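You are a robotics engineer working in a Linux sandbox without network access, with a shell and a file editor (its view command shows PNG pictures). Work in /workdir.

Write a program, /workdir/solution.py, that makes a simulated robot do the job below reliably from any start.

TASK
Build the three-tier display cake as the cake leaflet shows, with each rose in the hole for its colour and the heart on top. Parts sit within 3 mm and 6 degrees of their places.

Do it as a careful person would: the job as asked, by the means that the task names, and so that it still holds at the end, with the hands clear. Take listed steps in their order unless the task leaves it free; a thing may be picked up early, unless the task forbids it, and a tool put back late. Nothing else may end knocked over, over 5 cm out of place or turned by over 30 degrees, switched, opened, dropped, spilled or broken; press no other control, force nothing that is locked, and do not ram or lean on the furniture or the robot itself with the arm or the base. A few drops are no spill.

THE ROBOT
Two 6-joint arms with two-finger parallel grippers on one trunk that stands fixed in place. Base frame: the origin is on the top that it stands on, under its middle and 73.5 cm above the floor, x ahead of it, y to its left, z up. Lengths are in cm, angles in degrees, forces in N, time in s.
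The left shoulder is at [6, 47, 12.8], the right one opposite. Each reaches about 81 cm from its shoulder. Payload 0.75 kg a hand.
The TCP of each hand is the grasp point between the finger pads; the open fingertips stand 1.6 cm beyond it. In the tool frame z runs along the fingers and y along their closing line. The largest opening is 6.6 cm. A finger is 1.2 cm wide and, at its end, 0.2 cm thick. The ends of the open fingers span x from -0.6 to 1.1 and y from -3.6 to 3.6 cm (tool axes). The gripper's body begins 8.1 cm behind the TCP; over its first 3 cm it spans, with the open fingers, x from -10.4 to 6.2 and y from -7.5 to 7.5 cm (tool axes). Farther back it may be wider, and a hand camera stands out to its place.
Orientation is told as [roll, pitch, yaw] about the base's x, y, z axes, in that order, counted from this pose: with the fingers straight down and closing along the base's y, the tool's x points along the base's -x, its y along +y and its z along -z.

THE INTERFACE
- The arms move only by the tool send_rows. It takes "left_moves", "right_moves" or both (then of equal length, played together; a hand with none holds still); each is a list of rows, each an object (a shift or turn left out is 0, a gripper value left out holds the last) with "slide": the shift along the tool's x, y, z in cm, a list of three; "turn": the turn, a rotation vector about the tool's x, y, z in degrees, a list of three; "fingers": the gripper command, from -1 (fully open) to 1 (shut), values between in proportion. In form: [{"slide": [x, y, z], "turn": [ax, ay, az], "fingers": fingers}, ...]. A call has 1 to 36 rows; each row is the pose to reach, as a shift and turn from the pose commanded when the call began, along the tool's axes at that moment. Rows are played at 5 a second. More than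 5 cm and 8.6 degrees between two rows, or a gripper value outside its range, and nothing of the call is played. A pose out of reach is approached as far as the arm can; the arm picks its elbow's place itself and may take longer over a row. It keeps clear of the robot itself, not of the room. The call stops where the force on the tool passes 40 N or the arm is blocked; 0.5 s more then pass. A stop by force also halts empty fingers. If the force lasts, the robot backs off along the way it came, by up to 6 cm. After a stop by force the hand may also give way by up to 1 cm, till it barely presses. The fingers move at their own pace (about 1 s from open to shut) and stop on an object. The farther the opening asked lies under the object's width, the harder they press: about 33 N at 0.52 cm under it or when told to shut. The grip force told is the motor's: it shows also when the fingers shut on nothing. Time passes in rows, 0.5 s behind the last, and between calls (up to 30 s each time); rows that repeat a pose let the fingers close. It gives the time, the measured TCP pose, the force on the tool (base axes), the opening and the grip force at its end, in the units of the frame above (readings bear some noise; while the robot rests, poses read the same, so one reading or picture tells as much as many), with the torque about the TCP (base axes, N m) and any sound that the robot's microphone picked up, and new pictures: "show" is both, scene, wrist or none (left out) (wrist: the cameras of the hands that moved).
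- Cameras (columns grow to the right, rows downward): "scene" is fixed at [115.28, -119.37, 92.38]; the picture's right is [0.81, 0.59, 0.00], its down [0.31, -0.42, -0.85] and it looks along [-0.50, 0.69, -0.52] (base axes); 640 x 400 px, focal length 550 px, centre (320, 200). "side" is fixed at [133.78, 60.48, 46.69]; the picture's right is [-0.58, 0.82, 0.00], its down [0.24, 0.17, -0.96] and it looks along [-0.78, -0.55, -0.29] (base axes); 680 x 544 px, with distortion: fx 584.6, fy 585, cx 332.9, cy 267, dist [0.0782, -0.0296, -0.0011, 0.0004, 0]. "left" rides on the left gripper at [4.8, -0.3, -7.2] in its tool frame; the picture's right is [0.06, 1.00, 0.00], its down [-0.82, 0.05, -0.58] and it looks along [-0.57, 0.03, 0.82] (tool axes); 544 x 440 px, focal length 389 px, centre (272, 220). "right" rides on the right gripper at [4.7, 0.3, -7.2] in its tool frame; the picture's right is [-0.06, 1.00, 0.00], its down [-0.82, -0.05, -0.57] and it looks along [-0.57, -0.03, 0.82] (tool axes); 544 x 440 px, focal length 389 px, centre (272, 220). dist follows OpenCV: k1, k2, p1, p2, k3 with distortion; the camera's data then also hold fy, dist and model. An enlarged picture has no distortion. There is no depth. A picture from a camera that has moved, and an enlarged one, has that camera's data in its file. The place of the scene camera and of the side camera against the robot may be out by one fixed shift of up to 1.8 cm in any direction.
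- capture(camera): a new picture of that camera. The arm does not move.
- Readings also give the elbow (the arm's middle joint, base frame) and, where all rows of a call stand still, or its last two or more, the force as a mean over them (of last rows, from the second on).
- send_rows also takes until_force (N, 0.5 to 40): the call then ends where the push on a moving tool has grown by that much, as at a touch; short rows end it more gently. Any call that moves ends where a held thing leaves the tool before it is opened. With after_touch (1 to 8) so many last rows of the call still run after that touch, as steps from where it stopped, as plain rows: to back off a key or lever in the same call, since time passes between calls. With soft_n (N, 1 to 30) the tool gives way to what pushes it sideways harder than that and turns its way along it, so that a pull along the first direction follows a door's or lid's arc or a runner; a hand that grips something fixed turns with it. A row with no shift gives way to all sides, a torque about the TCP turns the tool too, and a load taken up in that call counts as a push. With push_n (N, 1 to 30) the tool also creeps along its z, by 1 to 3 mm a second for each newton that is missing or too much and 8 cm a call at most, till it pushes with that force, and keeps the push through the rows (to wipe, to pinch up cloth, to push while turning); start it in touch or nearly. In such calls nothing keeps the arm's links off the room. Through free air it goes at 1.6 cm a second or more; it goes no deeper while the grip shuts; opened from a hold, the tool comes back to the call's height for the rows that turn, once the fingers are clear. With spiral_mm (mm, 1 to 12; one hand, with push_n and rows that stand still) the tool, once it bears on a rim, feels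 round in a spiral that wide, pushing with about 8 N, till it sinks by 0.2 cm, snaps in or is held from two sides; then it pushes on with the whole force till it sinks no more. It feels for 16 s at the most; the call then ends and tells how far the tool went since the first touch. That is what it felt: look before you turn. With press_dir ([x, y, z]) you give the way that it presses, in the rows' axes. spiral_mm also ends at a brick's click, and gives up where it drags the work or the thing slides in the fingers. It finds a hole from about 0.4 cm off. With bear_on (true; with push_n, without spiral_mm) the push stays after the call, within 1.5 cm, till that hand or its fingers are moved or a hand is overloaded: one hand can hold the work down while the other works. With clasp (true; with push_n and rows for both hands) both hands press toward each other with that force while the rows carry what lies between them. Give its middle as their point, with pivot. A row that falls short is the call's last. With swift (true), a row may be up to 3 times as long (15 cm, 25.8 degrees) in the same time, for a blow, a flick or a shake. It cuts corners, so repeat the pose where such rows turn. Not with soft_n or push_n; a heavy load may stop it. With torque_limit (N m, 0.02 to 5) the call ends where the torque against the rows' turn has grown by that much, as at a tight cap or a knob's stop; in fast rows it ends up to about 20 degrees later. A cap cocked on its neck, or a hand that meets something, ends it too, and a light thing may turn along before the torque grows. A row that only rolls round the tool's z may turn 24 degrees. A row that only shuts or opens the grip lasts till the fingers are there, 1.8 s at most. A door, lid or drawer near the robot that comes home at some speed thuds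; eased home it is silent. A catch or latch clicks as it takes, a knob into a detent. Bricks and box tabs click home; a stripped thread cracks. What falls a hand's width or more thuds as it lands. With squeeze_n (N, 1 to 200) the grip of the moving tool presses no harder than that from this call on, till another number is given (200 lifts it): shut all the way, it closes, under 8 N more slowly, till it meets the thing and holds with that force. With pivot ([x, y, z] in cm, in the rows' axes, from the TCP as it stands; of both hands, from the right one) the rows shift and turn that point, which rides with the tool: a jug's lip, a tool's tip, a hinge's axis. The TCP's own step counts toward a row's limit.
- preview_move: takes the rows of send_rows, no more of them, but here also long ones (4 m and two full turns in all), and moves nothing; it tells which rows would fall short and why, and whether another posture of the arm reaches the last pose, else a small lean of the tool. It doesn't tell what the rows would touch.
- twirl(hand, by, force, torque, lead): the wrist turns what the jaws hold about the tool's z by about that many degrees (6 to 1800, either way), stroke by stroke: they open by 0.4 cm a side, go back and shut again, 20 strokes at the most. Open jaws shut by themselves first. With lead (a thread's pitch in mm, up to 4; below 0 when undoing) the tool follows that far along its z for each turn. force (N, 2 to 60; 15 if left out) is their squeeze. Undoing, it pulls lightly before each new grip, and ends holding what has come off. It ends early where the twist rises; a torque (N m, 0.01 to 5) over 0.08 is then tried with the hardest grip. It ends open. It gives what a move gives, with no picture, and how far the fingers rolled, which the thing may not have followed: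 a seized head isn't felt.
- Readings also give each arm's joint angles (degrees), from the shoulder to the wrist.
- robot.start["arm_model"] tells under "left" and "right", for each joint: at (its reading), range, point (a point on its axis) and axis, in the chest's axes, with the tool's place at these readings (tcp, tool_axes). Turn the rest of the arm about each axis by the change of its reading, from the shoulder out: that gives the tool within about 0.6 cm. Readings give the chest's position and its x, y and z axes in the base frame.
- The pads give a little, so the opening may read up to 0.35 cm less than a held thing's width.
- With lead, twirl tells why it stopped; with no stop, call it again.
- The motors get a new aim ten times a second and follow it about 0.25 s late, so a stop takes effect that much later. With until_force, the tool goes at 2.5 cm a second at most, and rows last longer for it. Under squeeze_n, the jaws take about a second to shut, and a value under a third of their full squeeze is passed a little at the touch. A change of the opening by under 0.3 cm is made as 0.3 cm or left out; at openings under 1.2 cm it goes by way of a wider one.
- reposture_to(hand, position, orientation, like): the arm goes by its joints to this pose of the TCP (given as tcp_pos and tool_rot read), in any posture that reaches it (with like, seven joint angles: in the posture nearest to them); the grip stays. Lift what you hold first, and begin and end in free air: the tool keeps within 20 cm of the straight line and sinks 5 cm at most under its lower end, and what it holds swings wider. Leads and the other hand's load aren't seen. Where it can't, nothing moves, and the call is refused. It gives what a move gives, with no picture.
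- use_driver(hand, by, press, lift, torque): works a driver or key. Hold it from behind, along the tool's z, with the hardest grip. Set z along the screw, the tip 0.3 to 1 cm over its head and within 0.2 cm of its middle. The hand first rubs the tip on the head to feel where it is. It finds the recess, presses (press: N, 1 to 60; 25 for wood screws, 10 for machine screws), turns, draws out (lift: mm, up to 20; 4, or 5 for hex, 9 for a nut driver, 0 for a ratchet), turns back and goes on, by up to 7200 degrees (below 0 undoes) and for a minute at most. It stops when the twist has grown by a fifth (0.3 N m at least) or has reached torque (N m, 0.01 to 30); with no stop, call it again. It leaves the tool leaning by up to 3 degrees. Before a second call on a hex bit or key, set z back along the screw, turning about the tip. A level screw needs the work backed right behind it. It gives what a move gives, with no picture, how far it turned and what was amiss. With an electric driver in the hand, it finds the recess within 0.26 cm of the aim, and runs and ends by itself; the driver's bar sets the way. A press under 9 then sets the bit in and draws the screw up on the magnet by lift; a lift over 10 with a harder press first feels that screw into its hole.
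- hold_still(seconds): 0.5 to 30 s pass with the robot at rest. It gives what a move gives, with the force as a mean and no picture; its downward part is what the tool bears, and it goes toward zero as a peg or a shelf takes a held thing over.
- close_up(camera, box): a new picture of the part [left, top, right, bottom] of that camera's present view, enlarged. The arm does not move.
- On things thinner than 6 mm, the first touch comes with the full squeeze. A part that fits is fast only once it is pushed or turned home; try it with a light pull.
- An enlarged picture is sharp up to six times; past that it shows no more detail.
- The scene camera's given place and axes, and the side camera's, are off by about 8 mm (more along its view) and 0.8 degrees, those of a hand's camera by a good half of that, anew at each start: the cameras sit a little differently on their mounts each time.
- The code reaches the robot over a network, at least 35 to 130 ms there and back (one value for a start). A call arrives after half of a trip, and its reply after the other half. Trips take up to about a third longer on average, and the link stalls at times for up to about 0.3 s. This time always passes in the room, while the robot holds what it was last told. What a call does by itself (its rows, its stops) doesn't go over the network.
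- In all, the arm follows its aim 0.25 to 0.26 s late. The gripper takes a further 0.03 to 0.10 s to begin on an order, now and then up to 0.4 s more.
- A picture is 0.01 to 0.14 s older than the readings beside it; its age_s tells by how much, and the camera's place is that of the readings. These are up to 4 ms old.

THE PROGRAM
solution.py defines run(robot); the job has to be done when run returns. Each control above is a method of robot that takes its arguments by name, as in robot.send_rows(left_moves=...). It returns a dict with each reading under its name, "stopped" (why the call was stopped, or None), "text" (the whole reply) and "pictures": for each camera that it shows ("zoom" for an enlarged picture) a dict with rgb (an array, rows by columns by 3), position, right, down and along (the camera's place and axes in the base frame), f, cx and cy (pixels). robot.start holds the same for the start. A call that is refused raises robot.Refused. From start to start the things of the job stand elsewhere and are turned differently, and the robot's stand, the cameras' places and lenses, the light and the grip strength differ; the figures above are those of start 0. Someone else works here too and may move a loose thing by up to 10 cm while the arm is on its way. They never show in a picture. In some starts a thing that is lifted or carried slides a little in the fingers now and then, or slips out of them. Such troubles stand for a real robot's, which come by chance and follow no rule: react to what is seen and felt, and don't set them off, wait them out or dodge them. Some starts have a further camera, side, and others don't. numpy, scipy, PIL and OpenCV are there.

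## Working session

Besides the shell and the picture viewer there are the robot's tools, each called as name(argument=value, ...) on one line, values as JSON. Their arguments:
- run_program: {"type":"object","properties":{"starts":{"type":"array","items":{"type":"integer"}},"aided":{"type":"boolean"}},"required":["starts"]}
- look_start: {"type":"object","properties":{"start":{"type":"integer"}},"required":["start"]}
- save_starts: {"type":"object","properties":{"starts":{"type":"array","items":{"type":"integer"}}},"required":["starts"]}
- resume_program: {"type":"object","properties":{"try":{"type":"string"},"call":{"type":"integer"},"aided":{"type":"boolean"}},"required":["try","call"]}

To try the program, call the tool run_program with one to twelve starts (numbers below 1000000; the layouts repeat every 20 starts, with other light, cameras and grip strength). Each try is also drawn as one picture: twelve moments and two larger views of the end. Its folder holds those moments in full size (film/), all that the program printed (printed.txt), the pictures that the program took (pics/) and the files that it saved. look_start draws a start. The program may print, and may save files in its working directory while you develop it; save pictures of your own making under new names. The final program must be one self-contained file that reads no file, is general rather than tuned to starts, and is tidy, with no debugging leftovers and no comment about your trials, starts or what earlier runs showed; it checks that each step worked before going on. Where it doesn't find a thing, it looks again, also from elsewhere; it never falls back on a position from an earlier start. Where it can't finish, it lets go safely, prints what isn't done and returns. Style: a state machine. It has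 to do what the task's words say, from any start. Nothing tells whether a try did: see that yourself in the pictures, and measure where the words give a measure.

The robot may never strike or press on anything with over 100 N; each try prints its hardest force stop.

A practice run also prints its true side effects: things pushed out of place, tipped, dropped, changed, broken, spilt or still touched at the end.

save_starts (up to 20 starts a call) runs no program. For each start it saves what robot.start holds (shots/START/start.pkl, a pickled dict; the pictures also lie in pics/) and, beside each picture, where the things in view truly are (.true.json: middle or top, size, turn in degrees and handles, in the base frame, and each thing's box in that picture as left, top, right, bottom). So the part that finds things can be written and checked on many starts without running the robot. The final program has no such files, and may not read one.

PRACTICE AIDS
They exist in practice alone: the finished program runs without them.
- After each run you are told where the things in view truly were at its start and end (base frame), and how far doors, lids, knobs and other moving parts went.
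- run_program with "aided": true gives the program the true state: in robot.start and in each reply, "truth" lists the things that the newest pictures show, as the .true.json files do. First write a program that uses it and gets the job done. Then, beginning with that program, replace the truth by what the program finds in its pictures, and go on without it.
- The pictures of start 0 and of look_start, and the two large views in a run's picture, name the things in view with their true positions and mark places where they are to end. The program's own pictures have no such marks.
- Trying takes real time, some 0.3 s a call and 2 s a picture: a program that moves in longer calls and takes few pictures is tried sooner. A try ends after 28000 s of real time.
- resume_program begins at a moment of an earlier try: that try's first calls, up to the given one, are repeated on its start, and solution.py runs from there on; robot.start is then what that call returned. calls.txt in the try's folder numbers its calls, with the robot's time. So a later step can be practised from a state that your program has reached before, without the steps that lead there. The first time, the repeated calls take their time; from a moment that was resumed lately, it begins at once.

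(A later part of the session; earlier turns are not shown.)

```bash
cd /workdir; cat src/20_kit.py | cut -c1-220; cat src/25_net.py
```

```text
# ---------------------------------------------------------------------------------------------- the kit
# Every part has its origin at its lowest point as it stands in the cake, and its z axis upward.

BOARD_TOP = 1.2
RACKS = [  # x, y, half width, half length, top, radius of the bores, their offsets along y
    (-6.5, -27.5, 1.5, 7.8, 3.2, 0.61, (-6, 0, 6)),
    (-0.5, -27.5, 1.5, 7.8, 3.2, 0.61, (-6, 0, 6)),
    (6, -27.5, 1.2, 7.8, 3, 0.37, (-6, 0, 6)),
    (12.5, -27.5, 1.2, 7.8, 3, 0.37, (-6, 0, 6)),
    (7.5, 27.5, 1.2, 7.8, 3, 0.37, (-6, 0, 6)),
    (14, 27.5, 1.4, 1.4, 3.2, 0.37, (0,))]
MAT_X, MAT_Y = (-9.94, 20.72), (-37.2, 37.2)
TIER_TOP = {"bottom": 5.8, "middle": 5.1, "top": 4.5}
KNOB_TOP = {"middle": 7.3, "top": 6.7}
HOLES = {  # the holes in a tier for each kind of part
    "bottom": {"pillar": three(4.6, 180), "red": three(7.6, 180), "pink": three(7.6, 0)},
    "middle": {"pillar": three(2.9, 180), "yellow": three(4.4, 0)},
    "top": {}}
RINGS = {"pillar": (0.8, SOCKET), "red": (0.78, RED_RING), "pink": (0.78, PINK_RING), "yellow": (0.78, YELLOW_RING)}


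def board_shape():
    rim = np.array([-0.7, 0.7])
    blocks = [(box(MAT_X + rim, MAT_Y + rim, (0, BOARD_TOP - 0.01)), OTHER),
              (box(MAT_X, MAT_Y, (BOARD_TOP - 0.01, BOARD_TOP)), MAT)]
    bores = []
    for x, y, wide, long, top, radius, offsets in RACKS:
        blocks.append((box((x - wide, x + wide), (y - long, y + long), (BOARD_TOP, top)), RACK))
        bores += [disc(x, y + offset, top, radius, BORE) for offset in offsets]
    return Shape(bores, blocks)


def leaflet_shape():
    sheet = [(x + d, y, z) for x, z in ((0, 0), (-13.54, 27.01)) for d in (0, -0.3) for y in (-21, 21)]
    return Shape(blocks=[(sheet, LEAFLET), (box((-19.16, 0), (-21, 21), (0, 0.1)), LEAFLET)])


def tier_shape(name, icing, plate, plate_top, ribbon_top, below=None):
    top, under = TIER_TOP[name], 0.8 if below else 0
    profiles = [(0, 0, [
        (under, 0, PLATE), (under, plate - (0.25 if below else 0), PLATE), (plate_top - 0.1, plate, PLATE),
        (plate_top, plate, PLATE), (plate_top, icing + 0.28, TRIM), (plate_top + 0.3, icing + 0.28, TRIM),
        (plate_top + 0.45, icing + 0.02, TRIM), (ribbon_top, icing + 0.02, ICING), (top - 0.34, icing, ICING),
        (top - 0.1, icing - 0.1, ICING), (top, icing - 0.34, ICING), (top, 0, None)])]
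    drums = [(0, 0, under, plate_top + 0.3, plate), (0, 0, plate_top, top, icing)]
    for kind, holes in HOLES[name].items():
        profiles += [disc(x, y, top, *RINGS[kind]) for x, y, _ in holes]
    if below:
        knob = KNOB_TOP[name]
        profiles += [(0, 0, [(top, 0.87, KNOB), (knob, 0.87, KNOB), (knob, 0, None)]), disc(0, 0, knob, 0.32, BORE)]
        profiles += [(x, y, [(0, 0, FOOT), (0, 0.88, FOOT), (under, 0.95, None)]) for x, y, _ in HOLES[below]["pillar"]]
        drums += [(0, 0, top, knob, 0.87)] + [(x, y, 0, under, 0.95) for x, y, _ in HOLES[below]["pillar"]]
    return Shape(profiles, drums=drums)


def pillar_shape():
    return Shape([(0, 0, [
        (0, 0, SPIGOT), (0, 0.42, SPIGOT), (0.32, 0.56, SPIGOT), (1.8, 0.56, PILLAR), (1.8, 0.99, PILLAR),
        (2.06, 0.99, PILLAR), (2.43, 0.76, PILLAR), (5.26, 0.7, PILLAR), (5.47, 0.99, PILLAR), (5.8, 0.99, PILLAR),
        (5.8, 0.56, CAP), (6.11, 0.56, CAP), (6.5, 0.31, CAP), (6.5, 0, None)])],
        drums=[(0, 0, 0, 6.5, 0.55), (0, 0, 1.8, 5.75, 0.97)])


def rose_shape(colour):
    return Shape([(0, 0, [
        (0, 0, STEM), (0, 0.06, STEM), (0.46, 0.28, STEM), (1.67, 0.28, STEM), (1.67, 0.63, STEM),
        (1.96, 1.04, colour), (2.35, 1.25, colour), (3.05, 1.34, colour), (3.43, 0.95, colour), (3.69, 0.4, colour),
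        (3.69, 0, None)])], drums=[(0, 0, 0, 1.7, 0.3), (0, 0, 1.65, 3.7, 0.75), (0, 0, 2.0, 3.35, 1.3)])


def heart_shape():
    lobe = (1.1, 4.98, 0) + 1.14 * heading(np.arange(-25, 151, 25))
    half = [(-0.1, 2.47), (0.1, 2.47), (1.53, 3.73), *lobe[:, :2]]
    pin = [(0, 0, PIN), (0, 0.12, PIN), (0.4, 0.28, PIN), (1.76, 0.28, PIN), (1.76, 0.71, PIN), (2.06, 0.71, PIN),
           (2.68, 0.3, PIN), (2.68, 0, None)]
    halves = [([(x, side * y, z) for y, z in half for x in (-0.31, 0.31)], HEART) for side in (1, -1)]
    return Shape([(0, 0, pin)], halves, [(0, 0, 0, 1.8, 0.3), (0, 0, 1.8, 2.7, 0.7)])


def finger_shape(side):
    """A finger in the tool's axes, as it stands when the gripper is shut."""
    wedge = box((-0, 0.99), (0, side * 0.16), (1.6,)) + box((-2.23, 2.21), (side * 0.61, side * 2.9), (-4.55,))
    section = (1.76, -4.91, 0) + 1.05 * heading(np.array([-100, -60, -20, 10, 35, 60, 100, 180]))
    return Shape(blocks=[(wedge, FINGER), ([(x, side * y, z) for x, z, _ in section for y in (0.5, 4)], FINGER)])


SHAPES = {
    "board": board_shape(), "leaflet": leaflet_shape(), "pillar": pillar_shape(), "heart": heart_shape(),
    "bottom": tier_shape("bottom", 9.2, 10.55, 0.82, 2.17),
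    "middle": tier_shape("middle", 5.8, 6.37, 1, 2.46, below="bottom"),
    "top": tier_shape("top", 3.6, 4.17, 1, 2.47, below="middle"),
    "red": rose_shape(RED), "pink": rose_shape(PINK), "yellow": rose_shape(YELLOW),
    "finger+": finger_shape(1), "finger-": finger_shape(-1)}

# ---------------------------------------------------------------------------------------------- labelling pixels

class Labeller:
    """A small U-Net that tells how likely each 2 x 2 pixels of a picture show each label."""

    def __init__(self, packed):
        data = zlib.decompress(base64.b85decode("".join(packed.split())))
        self.layers, start = [], 0
        while start < len(data):
            rows, columns = map(int, np.frombuffer(data, "<u2", 2, start))
            scale, bias = np.frombuffer(data, "<f4", 2 * columns, start + 4).reshape(2, -1)
            start += 4 + 8 * columns
            self.layers.append((np.frombuffer(data, np.int8, rows * columns, start).reshape(rows, -1) * scale, bias))
            start += rows * columns

    def scores(self, rgb):
        layers = iter(self.layers)

        def convolve(x, stride=1):
            weights, bias = next(layers)
            if len(weights) > x.shape[2]:
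                windows = sliding_window_view(np.pad(x, ((1, 1), (1, 1), (0, 0))), (3, 3), (0, 1))
                x = windows[::stride, ::stride].transpose(0, 1, 3, 4, 2)
            return (x.reshape(-1, len(weights)) @ weights + bias).reshape(*x.shape[:2], -1)

        height, width = rgb.shape[0] // 2, rgb.shape[1] // 2
        x = ((rgb.astype(np.float32) - 128) / 64).reshape(height, 2, width, 2, 3).swapaxes(1, 2)
        levels = [np.maximum(convolve(x.reshape(height, width, 12)), 0)]
        for _ in range(4):
            x = np.maximum(convolve(levels[-1], 2), 0)
            levels.append(np.maximum(x + convolve(x), 0))
        x = levels.pop()
        while levels:
            x = np.maximum(cv2.resize(convolve(x), None, fx=2, fy=2) + levels.pop(), 0)
            x = np.maximum(x + convolve(x), 0)
        return convolve(x)

    def chances(self, rgb):
        height, width = rgb.shape[:2]
        padded = np.pad(rgb, ((0, -height % 32), (0, -width % 32), (0, 0)), "edge")
        scores = (self.scores(padded) + self.scores(padded[:, ::-1])[:, ::-1])[:height // 2, :width // 2] / 2
        odds = np.exp(scores - scores.max(2, keepdims=True))
        return odds / odds.sum(2, keepdims=True)
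```

```bash
cd /workdir; cat src/30_views.py src/40_search.py
```

```text
# ---------------------------------------------------------------------------------------------- pictures

class View:
    """A labelled picture, with the pose of its camera (axes: right, down, along) and what rides with the camera."""

    def __init__(self, picture):
        axes = np.column_stack([picture["right"], picture["down"], picture["along"]])
        self.at = pose(picture["position"], Rotation.from_matrix(axes).as_matrix())
        self.doubt = spread(1.5, 1)
        self.f, self.centre = picture["f"], np.array([picture["cx"], picture["cy"]]) - 0.5
        self.rgb = np.asarray(picture["rgb"])
        self.size = np.array(self.rgb.shape[1::-1])
        self.riders, self.obstacles = [], []

    def chances(self):
        return LABELLER.chances(self.rgb)

    @property
    def eye(self):
        return self.at[:3, 3]

    middle = eye

    def local(self, points):
        return (points - self.eye) @ self.at[:3, :3]

    def project(self, points):
        p = self.local(points)
        return p[..., :2] / np.maximum(p[..., 2:], 1e-3) * self.f + self.centre

    def rays(self, pixels):
        flat = (np.asarray(pixels, float) - self.centre) / self.f
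        return unit(np.concatenate([flat, np.ones(flat.shape[:-1] + (1,))], -1)) @ self.at[:3, :3].T

    def shows(self, points, border=0):
        pixels = self.project(points)
        inside = ((pixels >= border) & (pixels <= self.size - 1 - border)).all(-1)
        return inside & (self.local(points)[..., 2] > 1)

    def may_show(self, body):
        p = self.local(body.middle)
        slopes = np.vstack([-self.centre, self.size - self.centre]) / self.f
        beyond = (p[:2] - slopes * p[2]) * [[-1], [1]] / np.hypot(1, slopes)
        return max(beyond.max(), -p[2]) < body.radius

    def chances_at(self, pixels):
        """The chances of the labels at a table of pixels; outside the picture they are all 0."""
        return cv2.remap(self.chances, (pixels.astype(np.float32) - 0.5) / 2, None, cv2.INTER_LINEAR)

    def screens(self):
        """The parts of the robot that may hide things."""
        return [Body(kind, self.at @ at) for kind, at in self.riders] + self.obstacles


class Outline:
    """Points on a body where the label changes in a view, with the normals in the picture."""

    def __init__(self, body, view, others=(), spacing=5.0):
        eye = apply(inverse(body.at), view.eye)
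        away = max(length(eye - body.shape.middle), 0.6 * body.shape.radius)
        own, tangents = body.shape.curves(eye, spacing * away / view.f)
        seen = view.shows(apply(body.at, own), 3)
        own, tangents = own[seen], tangents[seen]
        points = apply(body.at, own)
        pixels = view.project(points)
        normals = unit(view.project(apply(body.at, own + 1e-3 * tangents)) - pixels)[:, ::-1] * [1, -1]
        sides = body.cast(view.eye, view.rays(np.vstack([pixels - 0.25 * normals, pixels + 0.25 * normals])))[1]
        sides = np.where(sides == OTHER, NOTHING, sides).reshape(2, -1)
        normals[sides[0] < sides[1]] *= -1
        keep = sides[0] != sides[1]
        if keep.any():
            count, away = keep.sum(), length(points[keep] - view.eye)
            near = np.vstack([pixels[keep] - 2 * normals[keep], pixels[keep] + 2 * normals[keep]])
            far = cast_all([other for other in others if other is not body], view.eye, view.rays(near))[0]
            keep[keep] = far.reshape(2, count).min(0) > away - 0.15 - 0.005 * away
        self.body, self.view = body, view
        self.own, self.normals = own[keep], normals[keep]
        self.inner, self.outer = sides.max(0)[keep], sides.min(0)[keep]
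        self.found, self.strength = pixels[keep], np.zeros(len(self.own))

    def contrast(self):
        """For each point what the labels count: 1 if they belong inside of the edge, -1 if outside."""
        labels = np.arange(LABEL_COUNT)
        inside, outside = labels == self.inner[:, None], labels == self.outer[:, None]
        rim = self.outer == NOTHING
        if self.body.kind in SMALL_PARTS:
            inside[rim] = np.isin(labels, self.body.shape.labels)
        outside[rim] = ~inside[rim] & ((labels != FINGER) | (self.body.kind in SMALL_PARTS))
        return inside.astype(np.float32) - outside

    def seek(self, reach):
        """Looks along each normal for the place where the inner label gives way to the outer one."""
        step = 1 if reach < 9 else 2
        offsets = np.arange(-reach - 3 * step, reach + 3.1 * step, step)
        pixels = self.view.project(apply(self.body.at, self.own))
        chances = self.view.chances_at(pixels[:, None] + offsets[:, None] * self.normals[:, None])
        profile = (chances @ self.contrast()[:, :, None])[..., 0]
        runs = sliding_window_view(profile, 6, 1)
        strength = np.minimum(runs[..., :3].max(2), -runs[..., 3:].min(2)) * (runs[..., 2] > 0) * (runs[..., 3] <= 0)
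        best = np.arange(len(pixels)), (strength * np.exp(-(offsets[2:-3] / reach) ** 2)).argmax(1)
        before, after = runs[best][:, 2:4].T
        offset = offsets[2:-3][best[1]] + step * np.clip(before / np.maximum(before - after, 1e-6), 0, 1)
        self.found, self.strength = pixels + offset[:, None] * self.normals, np.maximum(strength[best], 0)
        return self

    def misfit(self):
        """The points, how far each lies from its edge (px), how that changes as it moves, and how much is usual."""
        points = apply(self.body.at, self.own)
        view = self.view
        p = view.local(points)
        error = ((view.project(points) - self.found) * self.normals).sum(1)
        sideways = (self.normals * p[:, :2]).sum(1) / p[:, 2]
        rate = np.column_stack([self.normals, -sideways]) * (view.f / p[:, 2:]) @ view.at[:3, :3].T
        return points, error, rate, np.hypot(0.6, LABEL_BLUR[self.inner] * view.f / p[:, 2])

    def matched(self):
        """For each point how surely it lies on its edge."""
        _, error, _, usual = self.misfit()
        return self.strength * np.exp(-(error / usual) ** 2 / 8)


def step_rates(points, rate, about):
    """How the misfit changes with a step (as in nudged) of the points about a centre."""
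    return np.hstack([rate, np.radians(np.cross(points - about, rate))])


def outlines_of(views, bodies, others, spacing=6.0):
    result = []
    for view in views:
        shown = [body for body in others if view.may_show(body)] + view.screens()
        result += [Outline(body, view, shown, spacing) for body in bodies if view.may_show(body)]
    return [outline for outline in result if len(outline.own)]


def adjust(views, bodies, free, reaches, others=None, start=None):
    """Moves the free views and bodies till the outlines lie on the edges of the labels, and lessens their doubt.

    Their present poses and doubts are the prior; `start` may give other poses to begin from.  It returns the outlines.
    """
    slots = {id(item): np.arange(6 * i, 6 * i + 6) for i, item in enumerate(free)}
    priors = [(item.at, np.linalg.inv(item.doubt)) for item in free]
    for item, at in zip(free, start or ()):
        item.at = at
    for reach in reaches:
        outlines = [outline.seek(reach) for outline in outlines_of(views, bodies, bodies if others is None else others)]
        for share in (0.5, 0.3, 0.2):
            matrix, slope = np.zeros((6 * len(free),) * 2), np.zeros(6 * len(free))
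            for outline in outlines:
                movers = [(item, sign) for item, sign in ((outline.body, 1), (outline.view, -1)) if id(item) in slots]
                if movers:
                    points, error, rate, usual = outline.misfit()
                    scale = np.maximum(usual, share * reach / 2)
                    weight = outline.strength / (scale * (1 + (error / scale) ** 2 / 6)) ** 2
                    weight /= 1 + outline.strength.sum() / (10 + 8 * outline.body.radius)
                    rates = np.hstack([sign * step_rates(points, rate, item.middle) for item, sign in movers])
                    slot = np.concatenate([slots[id(item)] for item, _ in movers])
                    matrix[np.ix_(slot, slot)] += rates.T @ (rates * weight[:, None])
                    slope[slot] += rates.T @ (weight * error)
            for item, (at, firmness) in zip(free, priors):
                slot = slots[id(item)]
                matrix[np.ix_(slot, slot)] += firmness
                slope[slot] -= firmness @ gap(item.at, at, item.middle)
            doubt = np.linalg.inv(matrix)
            for item, step in zip(free, (-doubt @ slope).reshape(-1, 6)):
                item.at = nudged(item.at, step, item.middle)
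    for item in free:
        item.doubt = doubt[np.ix_(slots[id(item)], slots[id(item)])]
    return outlines


def agreement(outlines):
    """The share of the outlines' points that lie on their edges."""
    return sum(outline.matched().sum() for outline in outlines) / (sum(len(outline.own) for outline in outlines) + 5)


def rough_camera(view, bodies):
    """The pose of the camera, within its doubt, at which the bodies best cover their labels."""
    random = np.random.default_rng(0)
    rays = view.rays(random.uniform(-20, view.size + 20, (8000, 2)))
    far, label, _ = cast_all([body for body in bodies if view.may_show(body)], view.eye, rays)
    far = np.minimum(far, view.eye[2] / np.maximum(-rays[:, 2], 0.05))
    label = np.maximum(label, OTHER)
    odds = np.bincount(label)[label] ** -0.7
    chosen = random.choice(len(rays), 700, replace=False, p=odds / odds.sum())
    points, label = view.eye + rays[chosen] * far[chosen, None], label[chosen]
    telling = view.chances.sum(2) - view.chances[..., FINGER]
    root, draws = np.linalg.cholesky(view.doubt), random.normal(0, 1.2, (500, 6))
    for size in (0.7, 0.5, 0.35, 0.25, 0.15, 0.1, 0):
        steps = draws @ root.T
        seen = apply(inverse(pose(view.eye + steps[:, :3], turn(steps[:, 3:]) @ view.at[:3, :3])), points)
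        cells = ((seen[..., :2] / np.maximum(seen[..., 2:], 0.1) * view.f + view.centre + 0.5) // 2).astype(int)
        column, row = np.moveaxis(np.clip(cells, 0, view.size // 2 - 1), -1, 0)
        inside = (column == cells[..., 0]) & (row == cells[..., 1])
        fit = (inside * (view.chances[row, column, label] - 0.8 * telling[row, column])).mean(1)
        best = draws[np.argsort(0.0015 * (draws ** 2).sum(1) - fit)[:15]]
        draws = np.vstack([best, np.tile(best, (12, 1)) + random.normal(0, size, (180, 6))])
    return nudged(view.at, root @ draws[0])

# ---------------------------------------------------------------------------------------------- finding things

def evenly_round(count):
    """Directions spread evenly over the sphere."""
    z = 1 - (2 * np.arange(count) + 1) / count
    return heading(137.5 * np.arange(count)) * np.sqrt(1 - z * z)[:, None] + z[:, None] * UP


SIGHT_LINES = evenly_round(120)
INNER_PROBES, OUTER_PROBES = 30, 14
SEARCH_AREA = np.array([(15, -60, 0.2), (80, 60, 26)])


@functools.cache
def probes_of(kind):
    """For each line of sight some points on the shape with their labels, then some points just beside it."""
    shape, random, size = SHAPES[kind], np.random.default_rng(0), 56
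    across = np.linspace(-1.25, 1.25, size) * shape.radius
    grid = np.stack([*np.meshgrid(across, across), np.zeros((size, size))], -1).reshape(-1, 3)
    points, labels = [], []
    for sight in SIGHT_LINES:
        eye, plane = shape.middle + 60 * sight, shape.middle + grid @ turn_onto(UP, sight).T
        rays = unit(plane - eye)
        far, label = shape.cast(eye, rays)
        hits = np.flatnonzero(label >= 0)
        odds = np.bincount(label[hits])[label[hits]] ** -0.6
        inner = random.choice(hits, INNER_PROBES, replace=False, p=odds / odds.sum())
        beside = cv2.distanceTransform((label < 0).reshape(size, size).astype(np.uint8), cv2.DIST_L2, 3).ravel()
        outer = random.choice(np.flatnonzero((beside > 1.5) & (beside < 4)), OUTER_PROBES, replace=False)
        points.append(np.vstack([eye + rays[inner] * far[inner, None], plane[outer]]))
        labels.append(label[inner])
    return np.array(points, np.float32), np.array(labels)


class Evidence:
    """What a view shows beyond the bodies that are known."""

    def __init__(self, view, bodies):
        self.view, self.shape = view, view.chances.shape[:2]
        self.rays = view.rays(np.indices(self.shape)[::-1].reshape(2, -1).T * 2 + 0.5)
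        self.far, self.loose = np.full(len(self.rays), np.inf), view.chances.reshape(-1, LABEL_COUNT).copy()
        for body in view.screens() + list(bodies):
            self.explain(body)

    def explain(self, body):
        if self.view.may_show(body):
            far = body.cast(self.view.eye, self.rays)[0]
            self.far = np.minimum(self.far, far)
            covered = cv2.dilate(np.isfinite(far).reshape(self.shape).astype(np.uint8), np.ones((5, 5)))
            self.loose[np.ix_(np.flatnonzero(covered), body.labels)] = 0

    def choose(self, kind):
        """Prepares what each pixel says for and against a thing of this kind."""
        labels = np.arange(LABEL_COUNT)
        own = np.isin(labels, SHAPES[kind].labels)
        self.support = self.loose @ own.astype(np.float32)
        chances = self.view.chances.reshape(-1, LABEL_COUNT)
        self.against = chances @ (~own & ((labels < PILLAR) | (labels == LEAFLET))).astype(np.float32)
        self.against += 0.3 * chances @ (~own & (labels >= PILLAR) & (labels < FINGER)).astype(np.float32)

    def cells(self, points):
        """The cells that show points, and whether the points can be seen there."""
        column, row = np.moveaxis((self.view.project(points) + 0.5) // 2, -1, 0)
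        inside = (column >= 0) & (column < self.shape[1]) & (row >= 0) & (row < self.shape[0])
        cells = np.where(inside, row * self.shape[1] + column, 0).astype(int)
        return cells, inside & (length(points - self.view.eye) < self.far[cells] + 0.3)

    def votes(self, points):
        cells, seen = self.cells(points)
        return seen * (self.support[cells] - self.against[cells])

    def scores(self, kind, poses):
        """How well a thing at each of the poses fits the view (up to 1), and the share of it that is in sight."""
        points, labels = probes_of(kind)
        sight = ((apply(inverse(poses), self.view.eye) - SHAPES[kind].middle) @ SIGHT_LINES.T).argmax(1)
        cells, seen = self.cells(apply(poses, points[sight]))
        inner, outer, n = cells[:, :INNER_PROBES], cells[:, INNER_PROBES:], INNER_PROBES
        fit = (self.support[inner] + self.loose[inner, labels[sight]]) / 2 - self.against[inner]
        telling = np.minimum(self.support[inner] + self.against[inner], 1)
        excess = (seen[:, n:] * self.support[outer]).mean(1)
        return (seen[:, :n] * fit).mean(1) - 0.5 * excess, (seen[:, :n] * telling).mean(1)


class Search:
    """Looks through views for things that the known bodies don't explain."""

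    def __init__(self, views, bodies):
        self.views, self.bodies = views, list(bodies)
        self.evidence = [Evidence(view, bodies) for view in views]
        self.random = np.random.default_rng(len(bodies))

    def scores(self, kind, poses):
        return np.sum([evidence.scores(kind, poses) for evidence in self.evidence], 0)

    def seeds(self, kind, area):
        """A few points on which the views agree that they belong to such a thing."""
        points = [np.zeros((0, 3))]
        for evidence in self.evidence:
            cells = np.flatnonzero(evidence.support > 0.6)
            rays = evidence.rays[self.random.choice(cells, min(len(cells), 150), replace=False)]
            along = evidence.view.eye + rays[:, None] * np.arange(5, 220, 0.5)[:, None]
            points.append(along[((along > area[0]) & (along < area[1])).all(2)])
        points = np.vstack(points)
        votes = sum(evidence.votes(points) for evidence in self.evidence) - 0.01 * points[:, 2]
        for _ in range(4):
            if len(points) and votes.max() > 0.5:
                seed = points[votes.argmax()]
                votes[length(points - seed) < 0.7 * SHAPES[kind].radius] = 0
                yield seed

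    def best_pose(self, kind, seed):
        """The pose through a point that fits best, by a random search that narrows."""
        random, shape, count = self.random, SHAPES[kind], 900
        tilts = np.choose(random.integers(4, size=count), [0, 90, *np.degrees(np.arccos(random.uniform(-1, 1, (2, count))))])
        tilts = tilts if kind in SMALL_PARTS else np.abs(random.normal(0, 7, count))
        rot = spin(2, random.uniform(0, 360, count)) @ spin(1, tilts) @ spin(2, random.uniform(0, 360, count))
        anchors = random.choice(probes_of(kind)[0][:, :INNER_PROBES].reshape(-1, 3), count)
        poses = pose(seed, rot) @ pose(-anchors)
        for size in (1, 0.8, 0.6, 0.45, 0.3, 0.2, 0.12, 0):
            score = self.scores(kind, poses)[0] - np.maximum(-0.2 - apply(poses, shape.corners[::5])[..., 2].min(1), 0)
            best = poses[np.argsort(-score)[:20]]
            steps = random.normal(0, size * np.r_[[0.13 * shape.radius] * 3, [14 if kind in SMALL_PARTS else 4] * 2, 20], (240, 6))
            moves = pose(shape.middle + steps[:, :3], turn(steps[:, 3:])) @ pose(-shape.middle)
            poses = np.vstack([best, np.tile(best, (12, 1, 1)) @ moves])
        return poses[0]

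    def refine(self, kind, at):
        """The body near a pose, fitted to the edges.  A tier is tried at several turns."""
        trials = []
        for angle in (0,) if kind in SMALL_PARTS else range(0, 120, 20):
            body = Body(kind, at @ pose(rot=spin(2, angle)), spread(1.5, 25))
            outlines = adjust(self.views, [body], [body], (14, 9, 6, 4), self.bodies)
            trials.append((agreement(outlines), len(trials), body))
        return max(trials)[2]

    def find(self, kind, area=SEARCH_AREA):
        """The likeliest further thing of a kind, or None."""
        for evidence in self.evidence:
            evidence.choose(kind)
        poses = np.array([self.best_pose(kind, seed) for seed in self.seeds(kind, area)])
        if not len(poses):
            return None
        for at in poses[np.argsort(-self.scores(kind, poses)[0])[:2]]:
            body = self.refine(kind, at)
            score, sight = self.scores(kind, body.at[None])[:, 0]
            if score > max(0.9, 0.4 * sight):
                body.score = score, sight
                self.bodies.append(body)
                for evidence in self.evidence:
                    evidence.explain(body)
                return body
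        return None
```

```bash
cd /workdir; cat src/50_reach.py src/55_calibration.py src/60_arm.py
```

```text
# ---------------------------------------------------------------------------------------------- reach and clearance

SHOULDERS = {"left": np.array([6.0, 47.0, 12.8]), "right": np.array([6.0, -47.0, 12.8])}
UPPER_ARM, FOREARM, WRIST_TO_TCP, ELBOW_BEND = 30.594, 30.0, 20.0, 11.31
JOINT_LOW, JOINT_HIGH = np.array([-130, -90, 19, -170, 7, -170]), np.array([130, 68, 165, 170, 123, 170])
JOINT_RESERVE = np.array([5, 3, 9, 8, 6, 8])
FINGERS_DOWN = np.diag([-1.0, 1.0, -1.0])
CAMERA_IN_TOOL, CAMERA_LOOKS = np.array([4.75, 0, -7.2]), unit([-0.57, 0, 0.82])
FULL_OPENING = 6.6


def links(shoulder, q):
    """The elbow, the wrist and the tool's pose for joint angles."""
    q = np.moveaxis(np.asarray(q, float), -1, 0)
    waist = spin(2, q[0])
    forearm = waist @ spin(1, q[1] + q[2])
    rot = forearm @ spin(2, q[3]) @ spin(1, q[4]) @ spin(2, q[5])
    elbow = shoulder + UPPER_ARM * (waist @ spin(1, q[1] + ELBOW_BEND))[..., 2]
    wrist = elbow + FOREARM * forearm[..., 2]
    return elbow, wrist, pose(wrist + WRIST_TO_TCP * rot[..., 2], rot)


def joints_for(shoulder, tool):
    """The joint angles for tool poses; beyond its reach the arm comes out straight."""
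    w = tool[..., :3, 3] - WRIST_TO_TCP * tool[..., :3, 2] - shoulder
    far = np.clip(length(w), 1, UPPER_ARM + FOREARM - 1e-6)
    bend = np.degrees(np.arccos((far ** 2 - UPPER_ARM ** 2 - FOREARM ** 2) / (2 * UPPER_ARM * FOREARM)))
    lean = np.degrees(np.arctan2(length(w[..., :2]), w[..., 2])
                      - np.arccos((far ** 2 + UPPER_ARM ** 2 - FOREARM ** 2) / (2 * UPPER_ARM * far)))
    m = np.swapaxes(spin(2, bearing(w)) @ spin(1, lean + bend), -1, -2) @ tool[..., :3, :3]
    return np.stack([bearing(w), lean - ELBOW_BEND, bend + ELBOW_BEND, bearing(m[..., 2]), angle_between(m[..., 2], UP),
                     bearing(m[..., 2, :] * [-1, 1, 1])], -1)


def spare_travel(q):
    """How far the joints are from their limits, in units of the reserve that a plan should keep."""
    return (np.minimum(q - JOINT_LOW, JOINT_HIGH - q) / JOINT_RESERVE).min(-1)


def tool_rot(azimuth, tilt, roll=0.0):
    """The fingers lean from straight down toward an azimuth; with no roll the camera is under the hand."""
    return spin(2, azimuth) @ spin(1, -np.asarray(tilt)) @ FINGERS_DOWN @ spin(2, roll)


def finger_balls(opening):
    """Balls (x, y, z, radius in the tool's axes) that cover the two fingers."""
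    balls = []
    for back in (0, 0.5, 1.1, 1.8, 2.7, 3.7, 4.8, 6.0):
        xs = np.linspace(0.05 - 0.36 * back, 0.95 + 0.2 * back, 3)
        ys = (0.05,) if back == 0 else (0.05 + 0.1 * back, 0.12 + 0.44 * back)
        balls += [(x, side * (opening / 2 + y), 1.55 - back, 0.05) for x in xs for y in ys for side in (1, -1)]
    return np.array(balls)


def palm_balls(opening):
    """Balls that cover the rest of the hand."""
    balls = [(x, side * (opening / 2 + y), z, 1.2) for x, z in ((1.9, -5.3), (-1.3, -5.6), (1.5, -7.4)) for y in (1.6, 3.0)
             for side in (1, -1)]
    balls += [(x, y, -9.7, 1.9) for x in (-0.7, 1.0) for y in np.linspace(-6, 6, 7)]
    balls += [(5.2, 0, -8.0, 1.3), (4.0, 0, -10.0, 1.2), (-5.0, 0, -13.0, 2.2)]
    balls += [(x, y, z, 1.4) for x, z in ((-9.3, -11.0), (-7.9, -10.0), (-6.6, -9.1), (-7.4, -12.5)) for y in (-1.1, 1.1)]
    return np.array(balls + [(0, 0, z, 3.8) for z in (-13.5, -16.5, -20)])


def body_balls(kind):
    """Balls that cover a part, in its own axes."""
    shape = SHAPES[kind]
    balls = []
    for x, y, z0, z1, r in shape.drums:
        if r < 1.5:
            inset = min(r, (z1 - z0) / 2)
            balls += [(x, y, z, r) for z in np.linspace(z0 + inset, z1 - inset, int((z1 - z0) / r) + 1)]
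        else:
            balls += [(*(r * out[:2]), z, 0.1) for out in heading(np.arange(0, 360, 15)) for z in (z0, z1)]
    if shape.blocks:
        balls += [(*corner, 0.05) for corner in shape.edges[::3, 0]]
    return np.array(balls)


def moved_balls(at, balls):
    points = apply(at, balls[:, :3])
    return np.concatenate([points, np.broadcast_to(balls[:, 3:], points.shape[:-1] + (1,))], -1)


def clearance(balls, bodies, enough=3.0):
    """For each set of balls the least gap to the table, the arms' bases and the bodies, up to `enough`."""
    points, radii = balls[..., :3], balls[..., 3]
    least = points[..., 2] - radii
    for shoulder in SHOULDERS.values():
        out = length(points[..., :2] - shoulder[:2])
        least = np.minimum(least, np.maximum(out - 11, points[..., 2] - 18) - radii)
    least = np.minimum(least.min(-1), enough)
    middles = (points.max(-2) + points.min(-2)) / 2
    spans = (length(points - middles[..., None, :]) + radii).max(-1)
    for body in bodies:
        near = (length(middles - body.middle) - spans - body.radius < least) & (least > -0.3)
        if near.any():
            gaps = body.distance(points[near], enough + radii[near]) - radii[near]
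            least[near] = np.minimum(least[near], gaps.min(-1))
    return least

# ---------------------------------------------------------------------------------------------- calibration

class Calibration:
    """What an arm's readings miss, learnt from where its camera is seen to be.

    The values are the joints' offsets, a step of the arm's base and a step of the tool.
    """

    USUAL = np.r_[np.zeros(12), -0.155, np.zeros(5)]
    DEVIATION = np.array([0.9, 0.3, 0.4, 2.6, 1.4, 2.5, 1.6, 1.6, 0.15, 0.25, 0.3, 0.01, 0.04, 0.04, 0.05, 0.12, 0.08, 0.01])
    UNEXPLAINED = spread(0.03, 0.07)

    def __init__(self, shoulder, mount):
        self.shoulder, self.mount = shoulder, mount
        self.sightings = {}
        self.take(self.USUAL)
        self.doubt = np.diag(self.DEVIATION ** 2)

    def take(self, values):
        self.values = values
        self.base, self.tip = pose(self.shoulder + values[6:9], turn(values[9:12])), pose(values[12:15], turn(values[15:]))

    def links(self, q):
        elbow, wrist, tool = links(np.zeros(3), q + self.values[:6])
        return apply(self.base, elbow), apply(self.base, wrist), self.base @ tool @ self.tip

    def joints_for(self, tool):
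        return joints_for(np.zeros(3), inverse(self.base) @ tool @ inverse(self.tip)) - self.values[:6]

    def cameras(self, q):
        """The camera's poses at sets of joints, and how they change with the values."""
        values, poses = self.values, []
        for step in np.vstack([1e-3 * np.eye(len(values)), np.zeros(len(values))]):
            self.take(values + step)
            poses.append(self.links(q)[2] @ self.mount)
        return poses[-1], np.stack([steps_between(poses[-1], other) * 1e3 for other in poses[:-1]], -1)

    def camera(self, q):
        """The camera's pose and its doubt."""
        (at,), (rates,) = self.cameras(q[None])
        return at, rates @ self.doubt @ rates.T + 2 * self.UNEXPLAINED

    def learn(self, key, q, at, firmness):
        """Takes in a pose of the camera, with the inverse of its covariance."""
        self.sightings[key] = q, at, firmness @ np.linalg.inv(np.eye(6) + self.UNEXPLAINED @ firmness)
        q, seen, firmness = map(np.array, zip(*self.sightings.values()))
        weight, prior = np.ones(len(q)), np.diag(self.DEVIATION ** -2)
        for repeat in range(4):
            expected, rates = self.cameras(q)
            error = steps_between(expected, seen)
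            if repeat:
                weight = 1 / (1 + np.einsum("ni,nij,nj->n", error, firmness, error) / 15)
            pull = np.swapaxes(rates, 1, 2) @ (firmness * weight[:, None, None])
            self.doubt = np.linalg.inv(prior + (pull @ rates).sum(0))
            self.take(self.values + self.doubt @ (np.einsum("nij,nj->i", pull, error) + prior @ (self.USUAL - self.values)))

# ---------------------------------------------------------------------------------------------- the arms

FRICTION_LAG = np.array([0.30, 0.62, 0.40, 0.15, 0.17, 0.30])  # how far each joint trails its aim when it moves
LEAST_STEP = np.array([0.3, 0.4, 0.35, 0.3, 0.3, 0.4])  # a joint that breaks loose jumps about so far
LANDING_SPREAD = np.array([0.12, 0.17, 0.15, 0.12, 0.12, 0.15])
JOINT_SETS = np.array(list(itertools.product((False, True), repeat=6)))[1:]


class Interrupted(Exception):
    """A move ended early, or what was to be done can't go on as planned."""


def camera_pose(picture):
    axes = np.column_stack([picture["right"], picture["down"], picture["along"]])
    return pose(picture["position"], Rotation.from_matrix(axes).as_matrix())


class Arm:
    """One arm.  `q` are the joints as read, `aim` the joints as commanded, `tool` is where the hand truly is."""

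    def __init__(self, robot, side):
        self.robot, self.side, self.shoulder = robot, side, SHOULDERS[side]
        self.note(robot.start)
        mount = inverse(links(self.shoulder, self.q)[2]) @ camera_pose(robot.start["pictures"][side])
        self.calibration = Calibration(self.shoulder, mount)
        self.joints_for = self.calibration.joints_for
        self.held, self.extra_sag = None, np.zeros(6)
        self.aim, self.aim_known = self.q - self.sag(self.q), False
        self.opening_asked = FULL_OPENING

    def note(self, reply):
        rot = Rotation.from_euler("xyz", reply[self.side + "_tool_rot"], degrees=True).as_matrix() @ FINGERS_DOWN
        self.q = joints_for(self.shoulder, pose(reply[self.side + "_tcp_pos"], rot))
        self.opening = reply[self.side + "_gripper_width"]
        return reply

    @property
    def tool(self):
        return self.tool_at(self.q)

    def tool_at(self, q):
        return self.calibration.links(q)[2]

    def balls(self, q, opening):
        """Balls that cover the hand (without its fingers) and the forearm at sets of joints."""
        elbow, wrist, tool = self.calibration.links(q)
        along = wrist[..., None, :] + (elbow - wrist)[..., None, :] * np.linspace(0.15, 1, 7)[:, None]
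        forearm = np.concatenate([along, np.full(along.shape[:-1] + (1,), 3.8)], -1)
        return np.concatenate([moved_balls(tool, palm_balls(opening)), forearm], -2)

    def fingers(self):
        """The kinds of the two fingers and their poses in the tool's axes."""
        return [(kind, pose([0, side * self.opening / 2, 0])) for kind, side in (("finger+", 1), ("finger-", -1))]

    def bodies(self):
        """The arm as it stands now."""
        upper_arm = np.linspace([*self.shoulder, 5], [*self.calibration.links(self.q)[0], 5], 6)
        return [Cloud(np.vstack([self.balls(self.q, self.opening), upper_arm]))] + [
            Body(kind, self.tool @ at) for kind, at in self.fingers()]

    def sag(self, q):
        """How far the joints give under the weight of the arm and its load."""
        upper, fore = np.sin(np.radians([q[1] + ELBOW_BEND, q[1] + q[2]]))
        out, sideways, _ = spin(2, -q[0]) @ links(self.shoulder, q)[2][:3, 2]
        return np.array([0, 0.6 + upper - 0.2 * out, 0.55 + 0.3 * out, -0.55 * sideways * fore, 0.05, 0]) + self.extra_sag

    def take_known_aim(self, q):
        """Goes to a posture by the joints, which also tells what pose later rows are counted from."""
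        tool = links(self.shoulder, q)[2]
        orientation = Rotation.from_matrix(tool[:3, :3] @ FINGERS_DOWN).as_euler("xyz", degrees=True)
        sign = -1 if self.side == "left" else 1
        like = np.insert(q * [sign, 1, 1, sign, 1, sign], 2, 0)
        self.note(self.robot.reposture_to(hand=self.side, position=tool[:3, 3].tolist(), orientation=orientation.tolist(),
                                          like=like.tolist()))
        self.aim, self.aim_known, self.extra_sag = q, True, np.zeros(6)

    def send(self, aims, pace=1.0, rest=1, **options):
        """Plays joint aims as rows; a pace under 1 makes the rows shorter."""
        rows = []
        for start, end in zip([self.aim] + list(aims), aims):
            tools = links(self.shoulder, np.linspace(start, end, 9))[2]
            way = length(np.diff(tools[:, :3, 3], axis=0)).max() * 8 / 4.2
            swing = length(steps_between(tools[:-1], tools[1:])[:, 3:]).max() * 8 / 8.0
            count = int(max(way, swing, np.abs(end - start).max() / 12) / pace) + 1
            rows += list(np.linspace(start, end, count + 1)[1:])
        rows += [rows[-1]] * rest
        while rows:
            now, rows = rows[:22], rows[22:]
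            steps = inverse(links(self.shoulder, self.aim)[2]) @ links(self.shoulder, now)[2]
            fingers = float(np.clip(1 - 2 * self.opening_asked / FULL_OPENING, -1, 1))
            moves = [{"slide": s[:3, 3].tolist(), "turn": turn_of(s[:3, :3]).tolist(), "fingers": fingers} for s in steps]
            reply = self.note(self.robot.send_rows(**{self.side + "_moves": moves}, **options))
            self.aim = now[-1]
            if reply["stopped"]:
                self.aim, self.aim_known = self.q - self.sag(self.q), False
                raise Interrupted(f"the {self.side} arm was stopped: {reply['stopped']}")

    def follow(self, path, pace=1.0, in_touch=False):
        """Moves through joint angles, aiming ahead for weight and friction, and learns from where it lands."""
        aims = []
        for start, end in zip([self.q] + list(path), path):
            moving = np.clip((end - start) / 0.15, -1, 1)
            aims += [q - self.sag(q) + FRICTION_LAG * moving for q in (start, end)]
        self.send(aims, pace)
        if not in_touch:
            self.extra_sag += 0.5 * np.abs(moving) * np.clip(self.q - end, -3, 3)

    def fine_step(self, goal, point, tolerance):
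        """Joints that bring a point of the tool nearest to its goal when as few joints as needed break loose.

        The tolerance is a covariance of the step.  It also returns the present error in units of the tolerance.
        """
        tools = self.tool_at(self.q + np.vstack([np.zeros(6), 0.01 * np.eye(6)])) @ pose(point)
        whiten = np.linalg.inv(np.linalg.cholesky(tolerance))
        rates = whiten @ steps_between(tools[[0] * 6], tools[1:]).T / 0.01
        error = whiten @ steps_between(tools[:1], (goal @ pose(point))[None])[0]
        options = []
        for chosen in JOINT_SETS:
            step = np.linalg.solve((rates * chosen).T @ (rates * chosen) + 0.01 * np.eye(6), (rates * chosen).T @ error)
            step = np.sign(step) * np.maximum(np.abs(step), LEAST_STEP) * chosen
            options.append((((error - rates @ step) ** 2).sum() + ((rates * chosen * LANDING_SPREAD) ** 2).sum(), step))
        return self.q + min(options, key=lambda option: option[0])[1], length(error)

    def settle(self, goal, point, tolerance, tries=10):
        """Corrects the tool's pose till it is within the tolerance; returns the error left, in units of it."""
        for attempt in range(tries + 1):
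            q, error = self.fine_step(goal, point, tolerance)
            if error < 1 + 0.1 * attempt or attempt == tries:
                return error
            self.follow([q], 0.3)

    def set_fingers(self, opening, **options):
        self.opening_asked = min(opening, FULL_OPENING)
        self.send([self.aim], rest=6, **options)
```

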